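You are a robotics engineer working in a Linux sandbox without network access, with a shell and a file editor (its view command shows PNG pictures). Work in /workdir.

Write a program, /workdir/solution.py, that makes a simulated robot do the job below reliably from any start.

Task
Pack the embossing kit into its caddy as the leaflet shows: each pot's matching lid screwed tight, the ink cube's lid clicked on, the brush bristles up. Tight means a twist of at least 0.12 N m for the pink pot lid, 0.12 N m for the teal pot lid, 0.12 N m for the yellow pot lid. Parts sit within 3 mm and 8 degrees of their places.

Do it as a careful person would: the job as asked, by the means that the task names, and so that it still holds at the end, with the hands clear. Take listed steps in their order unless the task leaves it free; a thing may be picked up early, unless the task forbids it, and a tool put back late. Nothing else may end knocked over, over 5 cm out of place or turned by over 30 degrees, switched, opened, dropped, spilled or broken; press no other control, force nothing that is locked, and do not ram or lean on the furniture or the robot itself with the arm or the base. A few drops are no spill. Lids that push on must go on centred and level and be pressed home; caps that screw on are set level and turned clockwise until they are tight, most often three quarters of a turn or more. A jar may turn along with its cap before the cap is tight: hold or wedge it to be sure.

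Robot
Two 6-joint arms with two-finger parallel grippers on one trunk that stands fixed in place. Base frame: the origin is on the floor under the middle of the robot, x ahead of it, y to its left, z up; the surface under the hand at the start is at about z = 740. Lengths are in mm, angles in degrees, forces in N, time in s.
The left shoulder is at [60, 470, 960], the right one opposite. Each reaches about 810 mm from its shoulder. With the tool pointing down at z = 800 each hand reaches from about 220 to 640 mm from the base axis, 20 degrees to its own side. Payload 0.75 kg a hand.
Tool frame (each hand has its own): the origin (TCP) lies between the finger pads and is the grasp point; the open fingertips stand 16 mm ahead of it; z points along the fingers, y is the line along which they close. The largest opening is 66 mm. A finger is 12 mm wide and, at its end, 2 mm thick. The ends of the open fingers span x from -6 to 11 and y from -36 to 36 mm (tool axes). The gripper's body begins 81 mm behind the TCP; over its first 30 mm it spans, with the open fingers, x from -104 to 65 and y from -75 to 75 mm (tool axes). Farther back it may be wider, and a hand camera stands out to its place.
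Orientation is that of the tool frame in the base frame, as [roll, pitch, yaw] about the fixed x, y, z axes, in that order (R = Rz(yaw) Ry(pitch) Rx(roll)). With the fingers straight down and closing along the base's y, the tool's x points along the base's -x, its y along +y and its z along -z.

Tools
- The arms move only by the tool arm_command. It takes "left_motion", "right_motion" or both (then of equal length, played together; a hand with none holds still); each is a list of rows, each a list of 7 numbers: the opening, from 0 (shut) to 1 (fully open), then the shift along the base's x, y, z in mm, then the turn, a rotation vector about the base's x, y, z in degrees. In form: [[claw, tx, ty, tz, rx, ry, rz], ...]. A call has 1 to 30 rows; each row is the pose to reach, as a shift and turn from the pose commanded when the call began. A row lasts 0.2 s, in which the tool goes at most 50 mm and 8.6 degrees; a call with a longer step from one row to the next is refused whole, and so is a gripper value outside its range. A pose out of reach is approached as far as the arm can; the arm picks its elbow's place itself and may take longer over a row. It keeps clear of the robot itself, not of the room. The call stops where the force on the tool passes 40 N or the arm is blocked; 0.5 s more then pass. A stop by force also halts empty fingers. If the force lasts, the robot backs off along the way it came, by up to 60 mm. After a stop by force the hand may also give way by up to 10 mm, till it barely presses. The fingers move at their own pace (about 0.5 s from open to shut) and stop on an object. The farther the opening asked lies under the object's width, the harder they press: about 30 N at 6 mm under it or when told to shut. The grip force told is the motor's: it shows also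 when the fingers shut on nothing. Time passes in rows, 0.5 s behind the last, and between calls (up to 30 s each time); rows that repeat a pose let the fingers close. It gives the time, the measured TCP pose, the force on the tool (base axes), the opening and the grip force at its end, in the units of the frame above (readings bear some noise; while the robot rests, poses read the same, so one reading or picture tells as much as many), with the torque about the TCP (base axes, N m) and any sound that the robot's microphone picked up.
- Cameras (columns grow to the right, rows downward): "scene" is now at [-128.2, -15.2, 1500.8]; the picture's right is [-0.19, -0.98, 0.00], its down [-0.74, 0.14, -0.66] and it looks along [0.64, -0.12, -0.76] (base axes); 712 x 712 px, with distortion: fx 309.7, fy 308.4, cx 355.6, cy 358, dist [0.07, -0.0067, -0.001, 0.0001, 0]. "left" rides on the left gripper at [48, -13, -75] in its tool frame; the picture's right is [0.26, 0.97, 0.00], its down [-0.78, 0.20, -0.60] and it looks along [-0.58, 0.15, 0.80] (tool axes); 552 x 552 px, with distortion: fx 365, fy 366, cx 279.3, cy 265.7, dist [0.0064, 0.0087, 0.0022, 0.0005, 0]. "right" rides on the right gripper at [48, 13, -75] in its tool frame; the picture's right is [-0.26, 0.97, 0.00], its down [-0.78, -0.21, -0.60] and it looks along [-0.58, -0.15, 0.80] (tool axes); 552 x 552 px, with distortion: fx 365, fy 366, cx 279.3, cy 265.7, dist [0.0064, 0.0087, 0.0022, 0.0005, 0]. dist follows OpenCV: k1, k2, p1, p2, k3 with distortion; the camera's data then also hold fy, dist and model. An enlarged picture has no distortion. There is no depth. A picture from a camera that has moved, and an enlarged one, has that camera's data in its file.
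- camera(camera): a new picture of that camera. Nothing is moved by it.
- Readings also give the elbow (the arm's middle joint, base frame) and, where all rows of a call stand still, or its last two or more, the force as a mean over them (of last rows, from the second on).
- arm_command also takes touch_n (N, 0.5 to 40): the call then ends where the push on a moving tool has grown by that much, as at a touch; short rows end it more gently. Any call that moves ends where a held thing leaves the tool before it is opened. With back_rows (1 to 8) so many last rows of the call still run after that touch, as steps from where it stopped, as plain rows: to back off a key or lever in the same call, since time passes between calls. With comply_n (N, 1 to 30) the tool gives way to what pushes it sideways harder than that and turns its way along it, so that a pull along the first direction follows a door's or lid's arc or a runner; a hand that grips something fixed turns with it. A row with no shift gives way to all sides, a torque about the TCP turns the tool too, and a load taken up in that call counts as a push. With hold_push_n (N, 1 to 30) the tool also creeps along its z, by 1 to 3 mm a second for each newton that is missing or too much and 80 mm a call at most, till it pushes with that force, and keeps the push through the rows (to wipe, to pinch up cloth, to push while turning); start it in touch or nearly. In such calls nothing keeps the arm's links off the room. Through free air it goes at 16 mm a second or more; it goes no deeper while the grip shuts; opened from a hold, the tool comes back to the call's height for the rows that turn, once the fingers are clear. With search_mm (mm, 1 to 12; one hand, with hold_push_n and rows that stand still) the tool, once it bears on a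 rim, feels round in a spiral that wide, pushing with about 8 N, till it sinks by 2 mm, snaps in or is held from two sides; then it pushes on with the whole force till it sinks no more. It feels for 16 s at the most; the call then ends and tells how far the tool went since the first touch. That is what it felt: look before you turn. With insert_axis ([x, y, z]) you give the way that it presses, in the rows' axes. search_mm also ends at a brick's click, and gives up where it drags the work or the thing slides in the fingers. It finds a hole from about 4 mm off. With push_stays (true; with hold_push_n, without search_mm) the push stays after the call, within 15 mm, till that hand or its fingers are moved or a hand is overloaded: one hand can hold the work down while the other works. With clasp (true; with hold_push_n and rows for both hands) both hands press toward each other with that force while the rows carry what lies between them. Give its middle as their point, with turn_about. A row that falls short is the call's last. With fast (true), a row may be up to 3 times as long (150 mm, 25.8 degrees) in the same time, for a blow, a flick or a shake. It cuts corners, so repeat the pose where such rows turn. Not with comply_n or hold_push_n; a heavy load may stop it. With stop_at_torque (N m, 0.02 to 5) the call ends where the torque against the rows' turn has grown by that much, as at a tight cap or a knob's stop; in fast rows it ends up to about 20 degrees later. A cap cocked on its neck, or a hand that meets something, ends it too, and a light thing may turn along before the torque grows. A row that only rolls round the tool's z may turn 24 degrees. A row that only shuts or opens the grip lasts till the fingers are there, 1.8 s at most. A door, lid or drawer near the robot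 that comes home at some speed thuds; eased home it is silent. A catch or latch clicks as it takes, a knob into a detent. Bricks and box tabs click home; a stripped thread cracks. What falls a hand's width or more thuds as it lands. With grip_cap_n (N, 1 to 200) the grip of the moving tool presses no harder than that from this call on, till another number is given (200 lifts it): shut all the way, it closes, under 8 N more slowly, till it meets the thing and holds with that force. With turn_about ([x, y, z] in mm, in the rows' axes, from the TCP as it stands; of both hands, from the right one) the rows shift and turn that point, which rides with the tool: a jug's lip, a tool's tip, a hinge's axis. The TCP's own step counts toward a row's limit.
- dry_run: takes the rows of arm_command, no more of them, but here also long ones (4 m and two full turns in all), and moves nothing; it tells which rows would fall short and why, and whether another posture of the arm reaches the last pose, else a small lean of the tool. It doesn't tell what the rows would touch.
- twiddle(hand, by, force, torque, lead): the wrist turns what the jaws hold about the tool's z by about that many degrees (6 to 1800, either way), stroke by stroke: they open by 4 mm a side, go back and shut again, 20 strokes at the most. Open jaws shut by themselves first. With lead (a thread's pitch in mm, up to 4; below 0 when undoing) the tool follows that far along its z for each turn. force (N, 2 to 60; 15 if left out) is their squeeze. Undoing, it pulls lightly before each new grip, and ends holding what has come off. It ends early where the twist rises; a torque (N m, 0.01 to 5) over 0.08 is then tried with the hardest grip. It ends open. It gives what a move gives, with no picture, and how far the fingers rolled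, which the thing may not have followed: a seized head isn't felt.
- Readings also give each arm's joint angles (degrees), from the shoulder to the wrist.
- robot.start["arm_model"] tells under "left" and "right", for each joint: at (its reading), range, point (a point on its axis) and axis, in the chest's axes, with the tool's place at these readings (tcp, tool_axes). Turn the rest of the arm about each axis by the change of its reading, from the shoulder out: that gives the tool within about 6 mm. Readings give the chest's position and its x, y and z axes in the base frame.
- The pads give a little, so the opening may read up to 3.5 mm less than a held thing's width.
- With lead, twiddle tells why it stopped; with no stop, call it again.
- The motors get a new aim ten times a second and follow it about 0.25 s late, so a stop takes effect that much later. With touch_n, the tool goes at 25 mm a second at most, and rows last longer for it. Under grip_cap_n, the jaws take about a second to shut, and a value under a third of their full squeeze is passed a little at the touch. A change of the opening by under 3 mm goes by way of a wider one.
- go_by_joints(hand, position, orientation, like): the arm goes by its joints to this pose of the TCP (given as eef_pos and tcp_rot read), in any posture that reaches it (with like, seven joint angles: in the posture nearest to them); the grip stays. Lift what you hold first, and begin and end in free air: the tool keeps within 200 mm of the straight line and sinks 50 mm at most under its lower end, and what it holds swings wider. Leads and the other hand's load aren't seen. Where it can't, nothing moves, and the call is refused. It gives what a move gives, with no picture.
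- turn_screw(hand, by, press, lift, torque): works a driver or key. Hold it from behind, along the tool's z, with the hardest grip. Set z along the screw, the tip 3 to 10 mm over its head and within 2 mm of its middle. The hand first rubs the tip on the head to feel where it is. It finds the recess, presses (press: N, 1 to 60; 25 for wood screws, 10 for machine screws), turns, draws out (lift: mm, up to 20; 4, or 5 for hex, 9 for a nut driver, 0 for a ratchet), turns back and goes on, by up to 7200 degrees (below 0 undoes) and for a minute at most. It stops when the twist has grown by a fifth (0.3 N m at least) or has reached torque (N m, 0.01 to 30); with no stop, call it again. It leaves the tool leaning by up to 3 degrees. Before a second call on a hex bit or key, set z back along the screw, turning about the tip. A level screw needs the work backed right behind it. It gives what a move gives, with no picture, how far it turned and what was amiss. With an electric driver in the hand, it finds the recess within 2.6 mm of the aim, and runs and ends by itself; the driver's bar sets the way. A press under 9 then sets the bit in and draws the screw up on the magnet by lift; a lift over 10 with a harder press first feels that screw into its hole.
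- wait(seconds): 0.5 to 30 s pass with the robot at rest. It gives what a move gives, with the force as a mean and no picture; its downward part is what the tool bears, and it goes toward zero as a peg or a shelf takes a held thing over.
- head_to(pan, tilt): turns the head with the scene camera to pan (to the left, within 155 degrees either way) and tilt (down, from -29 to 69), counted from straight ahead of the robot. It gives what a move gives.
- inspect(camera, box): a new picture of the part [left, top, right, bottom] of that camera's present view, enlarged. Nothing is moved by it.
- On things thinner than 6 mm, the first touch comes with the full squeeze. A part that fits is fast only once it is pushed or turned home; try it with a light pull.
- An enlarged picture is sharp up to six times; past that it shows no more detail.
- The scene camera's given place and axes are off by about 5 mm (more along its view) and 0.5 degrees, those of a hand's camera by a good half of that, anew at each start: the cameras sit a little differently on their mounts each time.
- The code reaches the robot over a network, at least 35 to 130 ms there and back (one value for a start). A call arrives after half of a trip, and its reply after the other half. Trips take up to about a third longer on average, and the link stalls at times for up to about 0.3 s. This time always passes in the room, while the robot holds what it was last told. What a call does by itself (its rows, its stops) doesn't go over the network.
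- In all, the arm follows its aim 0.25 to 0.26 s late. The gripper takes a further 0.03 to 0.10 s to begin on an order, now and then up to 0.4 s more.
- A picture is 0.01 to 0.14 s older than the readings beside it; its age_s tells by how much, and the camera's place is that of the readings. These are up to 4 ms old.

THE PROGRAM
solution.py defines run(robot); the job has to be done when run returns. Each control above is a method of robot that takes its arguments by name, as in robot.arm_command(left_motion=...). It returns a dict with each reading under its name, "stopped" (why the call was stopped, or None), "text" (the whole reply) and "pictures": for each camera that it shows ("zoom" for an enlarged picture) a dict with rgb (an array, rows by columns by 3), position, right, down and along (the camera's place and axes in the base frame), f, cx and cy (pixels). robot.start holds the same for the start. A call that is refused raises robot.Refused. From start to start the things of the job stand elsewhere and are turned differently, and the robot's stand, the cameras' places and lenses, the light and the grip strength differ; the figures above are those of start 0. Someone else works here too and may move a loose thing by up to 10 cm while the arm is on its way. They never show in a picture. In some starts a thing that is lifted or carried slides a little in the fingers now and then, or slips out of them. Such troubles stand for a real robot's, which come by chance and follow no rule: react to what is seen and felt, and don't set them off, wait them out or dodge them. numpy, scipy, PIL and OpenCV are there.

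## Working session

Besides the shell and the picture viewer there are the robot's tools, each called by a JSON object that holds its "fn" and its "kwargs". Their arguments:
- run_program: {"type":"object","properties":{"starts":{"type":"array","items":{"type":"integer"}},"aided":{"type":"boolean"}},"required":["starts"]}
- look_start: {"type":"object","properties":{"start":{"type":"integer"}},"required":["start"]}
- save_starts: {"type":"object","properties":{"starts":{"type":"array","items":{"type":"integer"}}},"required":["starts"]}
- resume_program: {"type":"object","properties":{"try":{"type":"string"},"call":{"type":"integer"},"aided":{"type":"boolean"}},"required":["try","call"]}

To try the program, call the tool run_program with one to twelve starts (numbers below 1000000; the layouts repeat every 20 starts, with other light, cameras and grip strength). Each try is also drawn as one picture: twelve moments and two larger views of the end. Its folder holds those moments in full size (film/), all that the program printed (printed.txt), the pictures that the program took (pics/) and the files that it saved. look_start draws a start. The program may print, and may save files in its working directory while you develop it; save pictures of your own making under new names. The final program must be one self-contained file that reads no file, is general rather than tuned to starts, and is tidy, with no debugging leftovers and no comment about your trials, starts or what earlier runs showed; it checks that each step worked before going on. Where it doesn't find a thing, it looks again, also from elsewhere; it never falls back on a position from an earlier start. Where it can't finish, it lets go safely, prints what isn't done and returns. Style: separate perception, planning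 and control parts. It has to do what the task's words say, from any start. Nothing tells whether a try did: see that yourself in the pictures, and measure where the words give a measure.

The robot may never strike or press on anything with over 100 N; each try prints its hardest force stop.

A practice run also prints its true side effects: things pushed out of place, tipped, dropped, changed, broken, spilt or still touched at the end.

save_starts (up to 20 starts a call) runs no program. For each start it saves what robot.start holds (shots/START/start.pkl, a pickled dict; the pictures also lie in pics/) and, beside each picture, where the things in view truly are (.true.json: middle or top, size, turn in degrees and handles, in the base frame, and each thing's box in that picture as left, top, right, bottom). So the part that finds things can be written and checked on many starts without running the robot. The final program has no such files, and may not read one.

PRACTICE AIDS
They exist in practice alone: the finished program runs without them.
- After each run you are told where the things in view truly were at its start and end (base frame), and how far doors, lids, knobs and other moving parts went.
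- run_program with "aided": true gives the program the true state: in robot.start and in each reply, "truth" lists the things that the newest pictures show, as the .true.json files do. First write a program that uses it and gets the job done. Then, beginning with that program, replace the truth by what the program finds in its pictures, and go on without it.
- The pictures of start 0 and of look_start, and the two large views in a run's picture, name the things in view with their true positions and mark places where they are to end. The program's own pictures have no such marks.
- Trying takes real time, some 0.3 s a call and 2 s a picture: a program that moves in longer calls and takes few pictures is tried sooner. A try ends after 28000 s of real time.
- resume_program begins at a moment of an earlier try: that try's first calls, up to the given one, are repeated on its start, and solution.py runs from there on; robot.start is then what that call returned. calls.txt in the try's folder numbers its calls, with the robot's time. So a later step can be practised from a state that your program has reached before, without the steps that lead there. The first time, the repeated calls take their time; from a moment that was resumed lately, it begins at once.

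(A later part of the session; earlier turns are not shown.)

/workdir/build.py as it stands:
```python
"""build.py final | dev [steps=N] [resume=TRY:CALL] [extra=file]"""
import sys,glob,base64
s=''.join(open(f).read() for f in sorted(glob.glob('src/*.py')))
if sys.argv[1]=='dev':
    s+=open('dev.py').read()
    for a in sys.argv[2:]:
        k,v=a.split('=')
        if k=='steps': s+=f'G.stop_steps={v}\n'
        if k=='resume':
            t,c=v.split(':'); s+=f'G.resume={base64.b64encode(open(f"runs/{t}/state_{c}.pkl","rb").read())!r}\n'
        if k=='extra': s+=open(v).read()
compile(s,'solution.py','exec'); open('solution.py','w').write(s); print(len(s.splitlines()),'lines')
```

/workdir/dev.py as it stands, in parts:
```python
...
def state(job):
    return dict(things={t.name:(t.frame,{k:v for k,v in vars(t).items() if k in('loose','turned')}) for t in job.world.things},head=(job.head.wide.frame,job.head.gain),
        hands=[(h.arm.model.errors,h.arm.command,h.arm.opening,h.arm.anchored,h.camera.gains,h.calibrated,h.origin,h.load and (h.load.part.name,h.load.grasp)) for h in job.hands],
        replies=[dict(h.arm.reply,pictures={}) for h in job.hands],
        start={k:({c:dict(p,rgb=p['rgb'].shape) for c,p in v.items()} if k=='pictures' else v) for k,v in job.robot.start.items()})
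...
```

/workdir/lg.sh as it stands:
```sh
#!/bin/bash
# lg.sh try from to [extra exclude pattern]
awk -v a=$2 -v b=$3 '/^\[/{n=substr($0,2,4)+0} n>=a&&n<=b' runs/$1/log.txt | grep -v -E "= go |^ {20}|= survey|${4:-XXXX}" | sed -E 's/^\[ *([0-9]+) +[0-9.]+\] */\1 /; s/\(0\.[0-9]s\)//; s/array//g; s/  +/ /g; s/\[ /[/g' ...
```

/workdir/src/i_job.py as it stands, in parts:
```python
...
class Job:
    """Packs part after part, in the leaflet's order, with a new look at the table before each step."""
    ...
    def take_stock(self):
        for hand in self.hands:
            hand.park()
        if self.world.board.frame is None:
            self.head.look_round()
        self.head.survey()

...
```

```bash
cd /workdir && W=260 ./lg.sh 023_start13 0 999 'press' 
```

```text
7 = measure pink lid sup 0.96 like 0.95 shown 1.00 doubt 0.00 at [332.7 -78.6 804.5] lean 1.0 ERR [-0.4 0.1 -0.2] tilt 0 
12 = home_in miss [-0.2 0.03 11.43] 
17 = lower () left 1.4 miss [0.49 0.87 1.41] turn [-0.7 -0.6 0. ] F [-1.9 -4.2 5.9] 
19 TW P 8 q6 -62 thr 0.04 free turned 59.0 lid 53.0 pot 1.0 rel 52.0 M 0.04 0.0 F [1. -1.2 10.6] gap 33.2 tip [331.8 -77.7 811.3] (([330., -80., 804.]), 2.0, 0) [390. -31.] 63.0
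21 TW P 8 q6 -3 thr 0.04 free turned 59.1 lid 59.0 pot 1.0 rel 110.0 M -0.03 0.08 F [-2. -3.6 8.8] gap 32.6 tip [331.8 -77.9 810.8] (([329., -80., 804.]), -57.0, 0) [389. -31.] 63.0
23 TW P 8 q6 56 thr 0.04 free turned 58.4 lid 58.0 pot 1.0 rel 167.0 M 0.0 0.01 F [9.1 9.4 15.4] gap 32.5 tip [332.9 -77.7 810.2] (([329., -80., 803.]), -115.0, 0) [389. -31.] 63.0
25 TW P 8 q6 115 thr 0.04 free turned 59.1 lid 60.0 pot 1.0 rel 226.0 M 0.03 0.06 F [8.3 7.5 15.5] gap 32.5 tip [333.7 -77.8 809.7] (([329., -79., 802.]), -175.0, 0) [389. -31.] 63.0
30 = measure pink lid sup 0.94 like 0.96 shown 1.00 doubt 0.00 at [332.1 -78.2 803.2] lean 1.4 ERR [-0.2 0.7 0.4] tilt 0 
32 = home_in miss [0.07 -0.61 10.87] 
37 = lower () left 1.1 miss [0.16 0.3 1.09] turn [-0.8 -0.9 0.2] F [-6.3 -8.7 3.2] 
39 TW P 8 q6 -61 thr 0.04 free turned 59.2 lid 47.0 pot 2.0 rel 271.0 M -0.02 0.05 F [-6.3 -7.9 7.2] gap 33.1 tip [329.5 -76.4 809.6] (([329., -80., 802.]), 139.0, 0) [389. -31.] 63.0
41 TW P 8 q6 -3 thr 0.04 free turned 58.1 lid 55.0 pot 0.0 rel 326.0 M 0.01 0.13 F [-5.3 -8.4 7.8] gap 32.5 tip [329.7 -76.5 808.9] (([328., -81., 802.]), 84.0, 0) [388. -32.] 63.0
43 TW P 8 q6 16 thr 0.04 free turned 19.5 lid 19.0 pot 0.0 rel 345.0 M -0.02 0.01 F [6.7 6.7 11.3] gap 32.5 tip [330.6 -76.2 808.7] (([327., -81., 802.]), 65.0, 0) [388. -33.] 63.0
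45 TW P 8 q6 36 thr 0.04 free turned 19.3 lid 20.0 pot 1.0 rel 4.0 M -0.03 0.07 F [5.5 6.2 12.4] gap 32.5 tip [331.7 -76.2 808.6] (([327., -81., 801.]), 45.0, 0) [388. -33.] 63.0
47 TW P 8 q6 55 thr 0.04 free turned 19.4 lid 20.0 pot 0.0 rel 24.0 M -0.02 0.04 F [3.5 0. 12.9] gap 32.5 tip [333. -76.4 808.6] (([327., -80., 801.]), 25.0, 1) [388. -33.] 63.0
49 TW P 8 q6 74 thr 0.04 free turned 19.1 lid 20.0 pot 1.0 rel 43.0 M 0.05 0.0 F [6.1 5.8 12.9] gap 32.5 tip [333.7 -77. 808.3] (([327., -80., 801.]), 5.0, 1) [388. -33.] 63.0
51 TW P 8 q6 93 thr 0.04 free turned 18.8 lid 19.0 pot 1.0 rel 61.0 M 0.02 0.1 F [7.4 7.1 15.5] gap 32.5 tip [334.9 -77.6 808.2] (([328., -79., 801.]), -14.0, 1) [388. -32.] 63.0
53 >> ['stopped in row 3 (right hand): the torque grew by the amount asked; the commanded pose is now the measured one']
53 TW P 8 q6 100 thr 0.04 STOP turned 7.5 lid 7.0 pot -2.0 rel 70.0 M -0.02 -0.08 F [-1.4 -3.1 3.6] gap 32.6 tip [335.7 -77.9 808.2] (([329., -80., 801.]), -21.0, 1) [388. -32.] 63.0
59 = measure pink lid sup 0.94 like 0.95 shown 1.00 doubt 0.00 at [331.1 -79.4 801.9] lean 1.2 ERR [-1.7 1.1 1.1] tilt 0 
61 = home_in miss [0.64 0.23 10.74] 
65 = lower () left 0.6 miss [0.16 -0.13 0.6 ] turn [-0.7 0.4 0. ] F [-6.8 -9.6 2.8] 
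67 >> ['stopped in row 10 (right hand): the torque grew by the amount asked; the commanded pose is now the measured one']
67 TW P 16 q6 -98 thr 0.1 STOP turned 23.8 lid 20.0 pot 11.0 rel 79.0 M -0.06 0.0 F [-3. -5.6 2.8] gap 32.6 tip [329.7 -78.7 808. ] (([327., -80., 801.]), -41.0, 1) [388. -32.] 63.0
72 = measure pink lid sup 0.94 like 0.97 shown 0.93 doubt 0.00 at [330.5 -79.7 802.2] lean 1.3 ERR [-1.9 0.6 1.4] tilt 0 
75 = home_in miss [-0.01 -0.15 10.22] 
79 = lower () left 0.2 miss [0.57 0.77 0.23] turn [-0.7 -0.2 0.1] F [2.4 2.8 5.4] 
81 TW P 16 q6 -97 thr 0.13 free turned 24.4 lid 12.0 pot 10.0 rel 81.0 M -0.04 0.08 F [-5.2 -8.2 16.2] gap 33.3 tip [328. -78.2 808. ] (([327., -81., 801.]), -53.0, 0) [387. -33.] 63.0
83 TW P 16 q6 -73 thr 0.15 free turned 24.1 lid 22.0 pot 21.0 rel 82.0 M -0.01 0.14 F [3.3 -0.4 17.2] gap 33.8 tip [327.9 -77.7 808.1] (([327., -82., 801.]), -75.0, 0) [387. -33.] 63.0
85 >> ['stopped in row 9 (right hand): the torque grew by the amount asked; the commanded pose is now the measured one']
85 TW P 22 q6 -56 thr 0.15 STOP turned 16.5 lid 16.0 pot 8.0 rel 90.0 M 0.0 -0.03 F [-3.5 -4.2 0. ] gap 32.5 tip [328. -77.5 808. ] (([327., -82., 801.]), -91.0, 0) [387. -33.] 63.0
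90 = measure pink lid sup 0.94 like 0.97 shown 0.90 doubt 0.00 at [330.3 -80.8 801.9] lean 0.9 ERR [-3.4 1.2 1.1] tilt 0 
92 = home_in miss [0.61 0.21 10.01] 
96 = lower () left 0.4 miss [0.1 0.48 0.39] turn [-0.3 -0. 0. ] F [2.7 0.8 4.6] 
98 TW P 22 q6 -97 thr 0.17 free turned 24.1 lid 23.0 pot 24.0 rel 90.0 M 0.0 0.2 F [-2.5 -6.2 23. ] gap 32.5 tip [328.1 -81.3 807.7] (([326., -81., 801.]), -114.0, 0) [387. -33.] 62.0
100 TW P 22 q6 -73 thr 0.19 free turned 24.2 lid 18.0 pot 17.0 rel 91.0 M -0.07 0.14 F [2.9 2.5 21.8] gap 33.7 tip [326.8 -80.8 807.9] (([327., -82., 801.]), -132.0, 0) [387. -33.] 62.0
102 TW P 22 q6 -50 thr 0.22 free turned 23.5 lid 23.0 pot 24.0 rel 90.0 M -0.05 0.31 F [1.4 0.5 20.1] gap 34.1 tip [326.5 -80.4 807.9] (([326., -83., 801.]), -155.0, 1) [387. -34.] 62.0
104 >> ['stopped in row 4 (right hand): the torque grew by the amount asked; the commanded pose is now the measured one']
104 TW P 26 q6 -43 thr 0.2 STOP turned 6.9 lid 7.0 pot 7.0 rel 90.0 M -0.08 -0.07 F [-3.1 -3.8 2.5] gap 32.8 tip [326.1 -79.8 808. ] (([326., -82., 801.]), -162.0, 1) [386. -34.] 62.0
109 = measure pink lid sup 0.95 like 0.97 shown 0.92 doubt 0.11 at [329.1 -81.4 801. ] lean 3.1 ERR [-3.9 3.3 0.3] tilt 0 
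110 = home_in miss [0.23 0.58 9.35] 
115 = lower () left 1.1 miss [0.34 0.66 1.14] turn [-0.2 -0. -0. ] F [-5. -8.1 7.3] 
117 TW P 26 q6 -98 thr 0.23 free turned 23.8 lid 21.0 pot 21.0 rel 91.0 M 0.0 0.27 F [-0.3 -0.7 25.4] gap 33.2 tip [328.1 -81.3 807.7] (([326., -83., 801.]), 177.0, 0) [386. -34.] 62.0
```

```bash
cd /workdir
cat > x/s0.py <<'EOF'
def xrun(self):
    pickle.dump(state(self),open('state_0.pkl','wb'))
    self.take_stock()
Job.run=xrun
EOF
python build.py dev extra=x/s0.py; ls -la --time-style=full-iso runs/023_start13 | head; ls -la --time-style=full-iso runs/023_start13/pics | head -30
```

```text
1811 lines
total 1444
drwxr-xr-x  4 agent agent   4096 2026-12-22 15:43:20.464031664 +0000 .
drwxr-xr-x 31 agent agent   4096 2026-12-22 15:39:11.396022561 +0000 ..
-rw-r--r--  1 agent agent   7259 1970-01-01 00:00:00.000000000 +0000 calls.txt
drwxr-xr-x  2 agent agent   4096 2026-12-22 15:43:20.428031663 +0000 film
-rw-r--r--  1 agent agent 853562 1970-01-01 00:00:00.000000000 +0000 film.png
-rw-r--r--  1 agent agent  10856 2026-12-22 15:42:58.052030845 +0000 log.txt
drwxr-xr-x  2 agent agent   4096 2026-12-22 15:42:46.424562177 +0000 pics
-rw-r--r--  1 agent agent     28 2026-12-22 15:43:00.096545612 +0000 printed.txt
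-rw-r--r--  1 agent agent 458905 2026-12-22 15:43:00.096545612 +0000 rec.pkl
total 3732
drwxr-xr-x 2 agent agent   4096 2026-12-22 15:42:46.424562177 +0000 .
drwxr-xr-x 4 agent agent   4096 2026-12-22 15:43:20.464031664 +0000 ..
-rw-r--r-- 1 agent agent    193 1970-01-01 00:00:00.000000000 +0000 239_zoom.json
-rw-r--r-- 1 agent agent 580355 1970-01-01 00:00:00.000000000 +0000 239_zoom.png
-rw-r--r-- 1 agent agent    193 1970-01-01 00:00:00.000000000 +0000 240_zoom.json
-rw-r--r-- 1 agent agent 548586 1970-01-01 00:00:00.000000000 +0000 240_zoom.png
-rw-r--r-- 1 agent agent    193 1970-01-01 00:00:00.000000000 +0000 241_zoom.json
-rw-r--r-- 1 agent agent 605922 1970-01-01 00:00:00.000000000 +0000 241_zoom.png
-rw-r--r-- 1 agent agent    274 1970-01-01 00:00:00.000000000 +0000 244_right.json
-rw-r--r-- 1 agent agent 335665 1970-01-01 00:00:00.000000000 +0000 244_right.png
-rw-r--r-- 1 agent agent    275 1970-01-01 00:00:00.000000000 +0000 269_right.json
-rw-r--r-- 1 agent agent 338144 1970-01-01 00:00:00.000000000 +0000 269_right.png
-rw-r--r-- 1 agent agent    274 1970-01-01 00:00:00.000000000 +0000 300_right.json
-rw-r--r-- 1 agent agent 338217 1970-01-01 00:00:00.000000000 +0000 300_right.png
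-rw-r--r-- 1 agent agent    274 1970-01-01 00:00:00.000000000 +0000 314_right.json
-rw-r--r-- 1 agent agent 337701 1970-01-01 00:00:00.000000000 +0000 314_right.png
-rw-r--r-- 1 agent agent    275 1970-01-01 00:00:00.000000000 +0000 333_right.json
-rw-r--r-- 1 agent agent 337991 1970-01-01 00:00:00.000000000 +0000 333_right.png
-rw-r--r-- 1 agent agent    274 1970-01-01 00:00:00.000000000 +0000 353_right.json
-rw-r--r-- 1 agent agent 340741 1970-01-01 00:00:00.000000000 +0000 353_right.png
```

{"fn": "run_program", "kwargs": {"starts": [20,21,22,23,24,25,26,27,28,29], "aided": true}}

```text
start 20: the program ran to its end; ended at 14 s after 11 calls; force stops 0; side effects: none; picture: runs/024_start20/film.png
truly, at the start (base frame, mm): kit caddy middle [472.0, -134.0, 760.0], turned 99.0 degrees; pink powder pot middle [307.0, 110.0, 773.0], turned -56.0 degrees; teal powder pot middle [303.0, -217.0, 773.0], turned -38.0 degrees; yellow powder pot middle [448.0, 270.0, 760.0], turned 178.0 degrees; mini ink cube middle [299.0, -58.0, 763.0], turned -96.0 degrees; dusting brush middle [419.0, -449.0, 803.0], turned 90.0 degrees; pink pot lid middle [359.0, -332.0, 755.0], turned 106.0 degrees; teal pot lid middle [488.0, -438.0, 755.0], turned 179.0 degrees; yellow pot lid middle [495.0, 22.0, 755.0], turned -12.0 degrees; ink cube lid middle [341.0, -436.0, 755.0], turned 53.0 degrees; brush stand middle [419.0, -449.0, 760.0], turned -90.0 degrees; embossing kit project board middle [404.0, -134.0, 744.0], turned -90.0 degrees; embossing kit leaflet middle [704.0, -85.0, 873.0], turned -85.0 degrees; teal t-shirt middle [609.0, -628.0, 776.0], its own corners (two of the hem, then the upper outer ends) [[605.0, -549.0, 745.0], [613.0, -621.0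, 745.0], [511.0, -677.0, 745.0], [686.0, -573.0, 745.0]], the middle of its top edge [586.0, -712.0, 749.0], 20% lying open; shirt basket middle [600.0, -625.0, 765.0], turned -180.0 degrees
truly, at the end (base frame, mm): kit caddy middle [472.0, -134.0, 760.0], turned 99.0 degrees; pink powder pot middle [307.0, 110.0, 773.0], turned -56.0 degrees; teal powder pot middle [303.0, -217.0, 773.0], turned -38.0 degrees; yellow powder pot middle [448.0, 270.0, 760.0], turned 178.0 degrees; mini ink cube middle [299.0, -58.0, 763.0], turned -96.0 degrees; dusting brush middle [419.0, -449.0, 803.0], turned 90.0 degrees; pink pot lid middle [359.0, -332.0, 755.0], turned 106.0 degrees; teal pot lid middle [488.0, -438.0, 755.0], turned 179.0 degrees; yellow pot lid middle [495.0, 22.0, 755.0], turned -12.0 degrees; ink cube lid middle [341.0, -436.0, 755.0], turned 53.0 degrees; brush stand middle [419.0, -449.0, 760.0], turned -90.0 degrees
calls 11 clock 10.9 cpu 24

start 21: the program ran to its end; ended at 16 s after 11 calls; force stops 0; side effects: none; picture: runs/024_start21/film.png
truly, at the start (base frame, mm): kit caddy middle [459.0, 54.0, 760.0], turned 4.0 degrees; pink powder pot middle [584.0, 243.0, 773.0], turned -89.0 degrees; teal powder pot middle [371.0, 289.0, 773.0], turned -95.0 degrees; yellow powder pot middle [512.0, 383.0, 760.0], turned 1.0 degrees; mini ink cube middle [398.0, 224.0, 763.0], turned 40.0 degrees; dusting brush middle [470.0, -340.0, 803.0], turned 90.0 degrees; pink pot lid middle [472.0, -91.0, 755.0], turned 0.0 degrees; teal pot lid middle [366.0, -206.0, 755.0], turned 89.0 degrees; yellow pot lid middle [501.0, -241.0, 755.0], turned 62.0 degrees; ink cube lid middle [534.0, -328.0, 755.0], turned 155.0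 degrees; embossing kit project board middle [455.0, -25.0, 744.0], turned -90.0 degrees; brush stand middle [470.0, -340.0, 760.0], turned -90.0 degrees; embossing kit leaflet middle [763.0, -48.0, 873.0], turned -98.0 degrees
truly, at the end (base frame, mm): kit caddy middle [459.0, 54.0, 760.0], turned 4.0 degrees; pink powder pot middle [584.0, 243.0, 773.0], turned -89.0 degrees; teal powder pot middle [371.0, 289.0, 773.0], turned -95.0 degrees; yellow powder pot middle [512.0, 383.0, 760.0], turned 1.0 degrees; mini ink cube middle [398.0, 224.0, 763.0], turned 40.0 degrees; dusting brush middle [470.0, -340.0, 803.0], turned 90.0 degrees; pink pot lid middle [472.0, -91.0, 755.0], turned 0.0 degrees; teal pot lid middle [366.0, -206.0, 755.0], turned 89.0 degrees; yellow pot lid middle [501.0, -241.0, 755.0], turned 62.0 degrees; ink cube lid middle [534.0, -328.0, 755.0], turned 155.0 degrees; brush stand middle [470.0, -340.0, 760.0], turned -90.0 degrees
calls 11 clock 12.4 cpu 21

start 22: the program ran to its end; ended at 13 s after 6 calls; force stops 0; side effects: none; picture: runs/024_start22/film.png
truly, at the start (base frame, mm): kit caddy middle [483.0, -167.0, 760.0], turned 81.0 degrees; pink powder pot middle [276.0, -46.0, 773.0], turned -147.0 degrees; teal powder pot middle [457.0, 7.0, 773.0], turned -83.0 degrees; yellow powder pot middle [532.0, 113.0, 773.0], turned -118.0 degrees; mini ink cube middle [422.0, 119.0, 763.0], turned -54.0 degrees; dusting brush middle [420.0, -490.0, 803.0], turned 90.0 degrees; pink pot lid middle [503.0, -464.0, 755.0], turned -14.0 degrees; teal pot lid middle [310.0, -156.0, 755.0], turned -25.0 degrees; yellow pot lid middle [299.0, -291.0, 755.0], turned -78.0 degrees; ink cube lid middle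 [288.0, -471.0, 755.0], turned 103.0 degrees; embossing kit project board middle [405.0, -175.0, 744.0], turned -90.0 degrees; brush stand middle [420.0, -490.0, 760.0], turned -90.0 degrees; embossing kit leaflet middle [711.0, -164.0, 873.0], turned -82.0 degrees
truly, at the end (base frame, mm): kit caddy middle [483.0, -167.0, 760.0], turned 81.0 degrees; pink powder pot middle [276.0, -46.0, 773.0], turned -147.0 degrees; teal powder pot middle [457.0, 7.0, 773.0], turned -83.0 degrees; yellow powder pot middle [532.0, 113.0, 773.0], turned -118.0 degrees; mini ink cube middle [422.0, 119.0, 763.0], turned -54.0 degrees; dusting brush middle [420.0, -490.0, 803.0], turned 90.0 degrees; pink pot lid middle [503.0, -464.0, 755.0], turned -14.0 degrees; teal pot lid middle [310.0, -156.0, 755.0], turned -25.0 degrees; yellow pot lid middle [299.0, -291.0, 755.0], turned -78.0 degrees; ink cube lid middle [288.0, -471.0, 755.0], turned 103.0 degrees; brush stand middle [420.0, -490.0, 760.0], turned -90.0 degrees; embossing kit project board middle [405.0, -175.0, 744.0], turned -90.0 degrees
Traceback (most recent call last):
  File "solution.py", line 1804, in run
    G.job.run()
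    ~~~~~~~~~^^
  File "solution.py", line 1810, in xrun
    self.take_stock()
    ~~~~~~~~~~~~~~~^^
  File "solution.py", line 1605, in take_stock
    self.head.look_round()
    ~~~~~~~~~~~~~~~~~~~~^^
  File "solution.py", line 923, in look_round
    raise Setback("the board is not to be seen")
<run_path>.Setback: the board is not to be seen

calls 6 clock 12.7 cpu 1

start 23: the program ran to its end; ended at 14 s after 11 calls; force stops 0; side effects: none; picture: runs/024_start23/film.png
truly, at the start (base frame, mm): kit caddy middle [463.0, 40.0, 760.0], turned 92.0 degrees; pink powder pot middle [421.0, 282.0, 773.0], turned 116.0 degrees; teal powder pot middle [613.0, 256.0, 768.0], turned 171.0 degrees; yellow powder pot middle [525.0, 392.0, 764.0], turned 125.0 degrees; mini ink cube middle [328.0, 83.0, 763.0], turned -83.0 degrees; dusting brush middle [472.0, -319.0, 803.0], turned 91.0 degrees; pink pot lid middle [581.0, -110.0, 755.0], turned 73.0 degrees; teal pot lid middle [423.0, -413.0, 746.0], turned 50.0 degrees; yellow pot lid middle [360.0, -260.0, 755.0], turned 91.0 degrees; ink cube lid middle [581.0, -223.0, 755.0], turned -106.0 degrees; brush stand middle [472.0, -319.0, 760.0], turned -89.0 degrees; embossing kit project board middle [451.0, -4.0, 744.0], turned -89.0 degrees; embossing kit leaflet middle [752.0, -98.0, 873.0], turned -90.0 degrees
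truly, at the end (base frame, mm): kit caddy middle [463.0, 40.0, 760.0], turned 92.0 degrees; pink powder pot middle [421.0, 282.0, 773.0], turned 116.0 degrees; teal powder pot middle [613.0, 256.0, 768.0], turned 171.0 degrees; yellow powder pot middle [525.0, 392.0, 764.0], turned 125.0 degrees; mini ink cube middle [328.0, 83.0, 763.0], turned -83.0 degrees; dusting brush middle [472.0, -319.0, 803.0], turned 91.0 degrees; pink pot lid middle [581.0, -110.0, 755.0], turned 73.0 degrees; teal pot lid middle [423.0, -413.0, 746.0], turned 50.0 degrees; yellow pot lid middle [360.0, -260.0, 755.0], turned 91.0 degrees; ink cube lid middle [581.0, -223.0, 755.0], turned -106.0 degrees; brush stand middle [472.0, -319.0, 760.0], turned -89.0 degrees
calls 11 clock 11.0 cpu 22

start 24: the program ran to its end; ended at 16 s after 11 calls; force stops 0; side effects: none; picture: runs/024_start24/film.png
truly, at the start (base frame, mm): kit caddy middle [389.0, 7.0, 760.0], turned -18.0 degrees; pink powder pot middle [346.0, 259.0, 773.0], turned 163.0 degrees; teal powder pot middle [358.0, 142.0, 773.0], turned 0.0 degrees; yellow powder pot middle [467.0, 197.0, 773.0], turned -110.0 degrees; mini ink cube middle [554.0, -46.0, 763.0], turned 76.0 degrees; dusting brush middle [464.0, -339.0, 803.0], turned 92.0 degrees; pink pot lid middle [551.0, 33.0, 755.0], turned -102.0 degrees; teal pot lid middle [574.0, -119.0, 755.0], turned -108.0 degrees; yellow pot lid middle [369.0, -167.0, 755.0], turned 82.0 degrees; ink cube lid middle [331.0, -293.0, 755.0], turned -100.0 degrees; brush stand middle [464.0, -339.0, 760.0], turned -88.0 degrees; embossing kit project board middle [436.0, -25.0, 744.0], turned -88.0 degrees; embossing kit leaflet middle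 [744.0, -95.0, 873.0], turned -87.0 degrees
truly, at the end (base frame, mm): kit caddy middle [389.0, 7.0, 760.0], turned -18.0 degrees; pink powder pot middle [346.0, 259.0, 773.0], turned 163.0 degrees; teal powder pot middle [358.0, 142.0, 773.0], turned 0.0 degrees; yellow powder pot middle [467.0, 197.0, 773.0], turned -110.0 degrees; mini ink cube middle [554.0, -46.0, 763.0], turned 76.0 degrees; dusting brush middle [464.0, -339.0, 803.0], turned 92.0 degrees; pink pot lid middle [551.0, 33.0, 755.0], turned -102.0 degrees; teal pot lid middle [574.0, -119.0, 755.0], turned -108.0 degrees; yellow pot lid middle [369.0, -167.0, 755.0], turned 82.0 degrees; ink cube lid middle [331.0, -293.0, 755.0], turned -100.0 degrees; brush stand middle [464.0, -339.0, 760.0], turned -88.0 degrees
calls 11 clock 12.0 cpu 22

start 25: the program ran to its end; ended at 14 s after 11 calls; force stops 0; side effects: none; picture: runs/024_start25/film.png
truly, at the start (base frame, mm): kit caddy middle [413.0, -88.0, 760.0], turned -34.0 degrees; pink powder pot middle [415.0, 210.0, 773.0], turned 125.0 degrees; teal powder pot middle [397.0, 69.0, 773.0], turned 107.0 degrees; yellow powder pot middle [289.0, 164.0, 773.0], turned -66.0 degrees; mini ink cube middle [510.0, 206.0, 763.0], turned 116.0 degrees; dusting brush middle [420.0, -390.0, 803.0], turned 90.0 degrees; pink pot lid middle [465.0, -240.0, 755.0], turned 90.0 degrees; teal pot lid middle [337.0, -388.0, 755.0], turned 180.0 degrees; yellow pot lid middle [274.0, -304.0, 755.0], turned 133.0 degrees; ink cube lid middle [366.0, -455.0, 751.0], turned 103.0 degrees; embossing kit project board middle [405.0, -75.0, 744.0], turned -90.0 degrees; brush stand middle [420.0, -390.0, 760.0], turned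 -90.0 degrees; embossing kit leaflet middle [711.0, -31.0, 873.0], turned -92.0 degrees
truly, at the end (base frame, mm): kit caddy middle [413.0, -88.0, 760.0], turned -34.0 degrees; pink powder pot middle [415.0, 210.0, 773.0], turned 125.0 degrees; teal powder pot middle [397.0, 69.0, 773.0], turned 107.0 degrees; yellow powder pot middle [289.0, 164.0, 773.0], turned -66.0 degrees; mini ink cube middle [510.0, 206.0, 763.0], turned 116.0 degrees; dusting brush middle [420.0, -390.0, 803.0], turned 90.0 degrees; pink pot lid middle [465.0, -240.0, 755.0], turned 90.0 degrees; teal pot lid middle [337.0, -388.0, 755.0], turned 180.0 degrees; yellow pot lid middle [274.0, -304.0, 755.0], turned 133.0 degrees; ink cube lid middle [366.0, -455.0, 751.0], turned 103.0 degrees; brush stand middle [420.0, -390.0, 760.0], turned -90.0 degrees; teal t-shirt middle [610.0, -578.0, 776.0], its own corners (two of the hem, then the upper outer ends) [[605.0, -498.0, 745.0], [613.0, -571.0, 745.0], [511.0, -627.0, 745.0], [686.0, -523.0, 745.0]], the middle of its top edge [586.0, -662.0, 749.0], 20% lying open; shirt basket middle [600.0, -574.0, 765.0], turned -180.0 degrees
calls 11 clock 11.3 cpu 22

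start 26: the program ran to its end; ended at 12 s after 5 calls; force stops 0; side effects: none; picture: runs/024_start26/film.png
truly, at the start (base frame, mm): kit caddy middle [532.0, -91.0, 760.0], turned 106.0 degrees; pink powder pot middle [496.0, 233.0, 773.0], turned -97.0 degrees; teal powder pot middle [394.0, -41.0, 773.0], turned -9.0 degrees; yellow powder pot middle [622.0, 186.0, 773.0], turned -110.0 degrees; mini ink cube middle [509.0, 160.0, 763.0], turned -107.0 degrees; dusting brush middle [488.0, -436.0, 803.0], turned 88.0 degrees; pink pot lid middle [524.0, -354.0, 755.0], turned -118.0 degrees; teal pot lid middle [405.0, -462.0, 755.0], turned -41.0 degrees; yellow pot lid middle [580.0, -438.0, 755.0], turned -155.0 degrees; ink cube lid middle [381.0, -269.0, 755.0], turned -168.0 degrees; brush stand middle [488.0, -436.0, 760.0], turned -92.0 degrees; embossing kit project board middle [485.0, -121.0, 744.0], turned -92.0 degrees
truly, at the end (base frame, mm): kit caddy middle [532.0, -91.0, 760.0], turned 106.0 degrees; pink powder pot middle [496.0, 233.0, 773.0], turned -97.0 degrees; teal powder pot middle [394.0, -41.0, 773.0], turned -9.0 degrees; yellow powder pot middle [622.0, 186.0, 773.0], turned -110.0 degrees; mini ink cube middle [509.0, 160.0, 763.0], turned -107.0 degrees; dusting brush middle [488.0, -436.0, 803.0], turned 88.0 degrees; pink pot lid middle [524.0, -354.0, 755.0], turned -118.0 degrees; teal pot lid middle [405.0, -462.0, 755.0], turned -41.0 degrees; yellow pot lid middle [580.0, -438.0, 755.0], turned -155.0 degrees; ink cube lid middle [381.0, -269.0, 755.0], turned -168.0 degrees; brush stand middle [488.0, -436.0, 760.0], turned -92.0 degrees
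Traceback (most recent call last):
  File "solution.py", line 1804, in run
    G.job.run()
    ~~~~~~~~~^^
  File "solution.py", line 1810, in xrun
    self.take_stock()
    ~~~~~~~~~~~~~~~^^
  File "solution.py", line 1605, in take_stock
    self.head.look_round()
    ~~~~~~~~~~~~~~~~~~~~^^
  File "solution.py", line 923, in look_round
    raise Setback("the board is not to be seen")
<run_path>.Setback: the board is not to be seen

calls 5 clock 11.9 cpu 1

start 27: the program ran to its end; ended at 16 s after 11 calls; force stops 0; side effects: none; picture: runs/024_start27/film.png
truly, at the start (base frame, mm): kit caddy middle [441.0, -21.0, 760.0], turned 153.0 degrees; pink powder pot middle [577.0, 166.0, 773.0], turned 43.0 degrees; teal powder pot middle [322.0, 183.0, 773.0], turned 145.0 degrees; yellow powder pot middle [432.0, 280.0, 773.0], turned 70.0 degrees; mini ink cube middle [619.0, 253.0, 760.0], turned -85.0 degrees; dusting brush middle [470.0, -340.0, 803.0], turned 90.0 degrees; pink pot lid middle [471.0, -269.0, 755.0], turned 163.0 degrees; teal pot lid middle [400.0, -225.0, 755.0], turned -142.0 degrees; yellow pot lid middle [587.0, -226.0, 755.0], turned -100.0 degrees; ink cube lid middle [459.0, -414.0, 746.0], turned 150.0 degrees; embossing kit project board middle [455.0, -25.0, 744.0], turned -90.0 degrees; brush stand middle [470.0, -340.0, 760.0], turned -90.0 degrees
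truly, at the end (base frame, mm): kit caddy middle [441.0, -21.0, 760.0], turned 153.0 degrees; pink powder pot middle [577.0, 166.0, 773.0], turned 43.0 degrees; teal powder pot middle [322.0, 183.0, 773.0], turned 145.0 degrees; yellow powder pot middle [432.0, 280.0, 773.0], turned 70.0 degrees; mini ink cube middle [619.0, 253.0, 760.0], turned -85.0 degrees; dusting brush middle [470.0, -340.0, 803.0], turned 90.0 degrees; pink pot lid middle [471.0, -269.0, 755.0], turned 163.0 degrees; teal pot lid middle [400.0, -225.0, 755.0], turned -142.0 degrees; yellow pot lid middle [587.0, -226.0, 755.0], turned -100.0 degrees; ink cube lid middle [459.0, -414.0, 746.0], turned 150.0 degrees; brush stand middle [470.0, -340.0, 760.0], turned -90.0 degrees
calls 11 clock 11.8 cpu 21

start 28: the program ran to its end; ended at 12 s after 5 calls; force stops 0; side effects: none; picture: runs/024_start28/film.png
truly, at the start (base frame, mm): kit caddy middle [501.0, -55.0, 760.0], turned -90.0 degrees; pink powder pot middle [344.0, -38.0, 773.0], turned -126.0 degrees; teal powder pot middle [403.0, 277.0, 773.0], turned 107.0 degrees; yellow powder pot middle [558.0, 274.0, 773.0], turned 51.0 degrees; mini ink cube middle [451.0, 210.0, 763.0], turned 37.0 degrees; dusting brush middle [484.0, -369.0, 803.0], turned 90.0 degrees; pink pot lid middle [501.0, -199.0, 755.0], turned 0.0 degrees; teal pot lid middle [478.0, -287.0, 755.0], turned -179.0 degrees; yellow pot lid middle [405.0, -245.0, 755.0], turned -159.0 degrees; ink cube lid middle [581.0, -366.0, 755.0], turned 154.0 degrees; embossing kit project board middle [469.0, -54.0, 744.0], turned -90.0 degrees; embossing kit leaflet middle [788.0, 10.0, 873.0], turned -90.0 degrees
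truly, at the end (base frame, mm): kit caddy middle [501.0, -55.0, 760.0], turned -90.0 degrees; pink powder pot middle [344.0, -38.0, 773.0], turned -126.0 degrees; teal powder pot middle [403.0, 277.0, 773.0], turned 107.0 degrees; yellow powder pot middle [558.0, 274.0, 773.0], turned 51.0 degrees; mini ink cube middle [451.0, 210.0, 763.0], turned 37.0 degrees; dusting brush middle [484.0, -369.0, 803.0], turned 90.0 degrees; pink pot lid middle [501.0, -199.0, 755.0], turned 0.0 degrees; teal pot lid middle [478.0, -287.0, 755.0], turned -179.0 degrees; yellow pot lid middle [405.0, -245.0, 755.0], turned -159.0 degrees; ink cube lid middle [581.0, -366.0, 755.0], turned 154.0 degrees; brush stand middle [484.0, -369.0, 760.0], turned -90.0 degrees
Traceback (most recent call last):
  File "solution.py", line 1804, in run
    G.job.run()
    ~~~~~~~~~^^
  File "solution.py", line 1810, in xrun
    self.take_stock()
    ~~~~~~~~~~~~~~~^^
  File "solution.py", line 1605, in take_stock
    self.head.look_round()
    ~~~~~~~~~~~~~~~~~~~~^^
  File "solution.py", line 923, in look_round
    raise Setback("the board is not to be seen")
<run_path>.Setback: the board is not to be seen

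calls 5 clock 12.2 cpu 1

start 29: the program ran to its end; ended at 16 s after 11 calls; force stops 0; side effects: none; picture: runs/024_start29/film.png
truly, at the start (base frame, mm): kit caddy middle [437.0, -25.0, 760.0], turned -90.0 degrees; pink powder pot middle [511.0, 384.0, 760.0], turned 178.0 degrees; teal powder pot middle [434.0, 306.0, 773.0], turned -12.0 degrees; yellow powder pot middle [543.0, 239.0, 773.0], turned 176.0 degrees; mini ink cube middle [337.0, 240.0, 763.0], turned 159.0 degrees; dusting brush middle [420.0, -340.0, 803.0], turned 90.0 degrees; pink pot lid middle [282.0, -432.0, 746.0], turned -177.0 degrees; teal pot lid middle [313.0, -102.0, 755.0], turned 58.0 degrees; yellow pot lid middle [513.0, -276.0, 755.0], turned 35.0 degrees; ink cube lid middle [287.0, -232.0, 755.0], turned -71.0 degrees; brush stand middle [420.0, -340.0, 760.0], turned -90.0 degrees; embossing kit project board middle [405.0, -25.0, 744.0], turned -90.0 degrees; embossing kit leaflet middle [703.0, -20.0, 873.0], turned -95.0 degrees; teal t-shirt middle [609.0, -528.0, 776.0], its own corners (two of the hem, then the upper outer ends) [[605.0, -449.0, 745.0], [613.0, -521.0, 745.0], [511.0, -577.0, 745.0], [686.0, -473.0, 745.0]], the middle of its top edge [586.0, -612.0, 749.0], 20% lying open; shirt basket middle [600.0, -525.0, 765.0], turned -180.0 degrees
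truly, at the end (base frame, mm): kit caddy middle [437.0, -25.0, 760.0], turned -90.0 degrees; pink powder pot middle [511.0, 384.0, 760.0], turned 178.0 degrees; teal powder pot middle [434.0, 306.0, 773.0], turned -12.0 degrees; yellow powder pot middle [543.0, 239.0, 773.0], turned 176.0 degrees; mini ink cube middle [337.0, 240.0, 763.0], turned 159.0 degrees; dusting brush middle [420.0, -340.0, 803.0], turned 90.0 degrees; pink pot lid middle [282.0, -432.0, 746.0], turned -177.0 degrees; teal pot lid middle [313.0, -102.0, 755.0], turned 58.0 degrees; yellow pot lid middle [513.0, -276.0, 755.0], turned 35.0 degrees; ink cube lid middle [287.0, -232.0, 755.0], turned -71.0 degrees; brush stand middle [420.0, -340.0, 760.0], turned -90.0 degrees; teal t-shirt middle [609.0, -528.0, 776.0], its own corners (two of the hem, then the upper outer ends) [[605.0, -449.0, 745.0], [613.0, -521.0, 745.0], [511.0, -577.0, 745.0], [686.0, -473.0, 745.0]], the middle of its top edge [586.0, -612.0, 749.0], 20% lying open; shirt basket middle [600.0, -525.0, 765.0], turned -180.0 degrees
calls 11 clock 11.9 cpu 23
```

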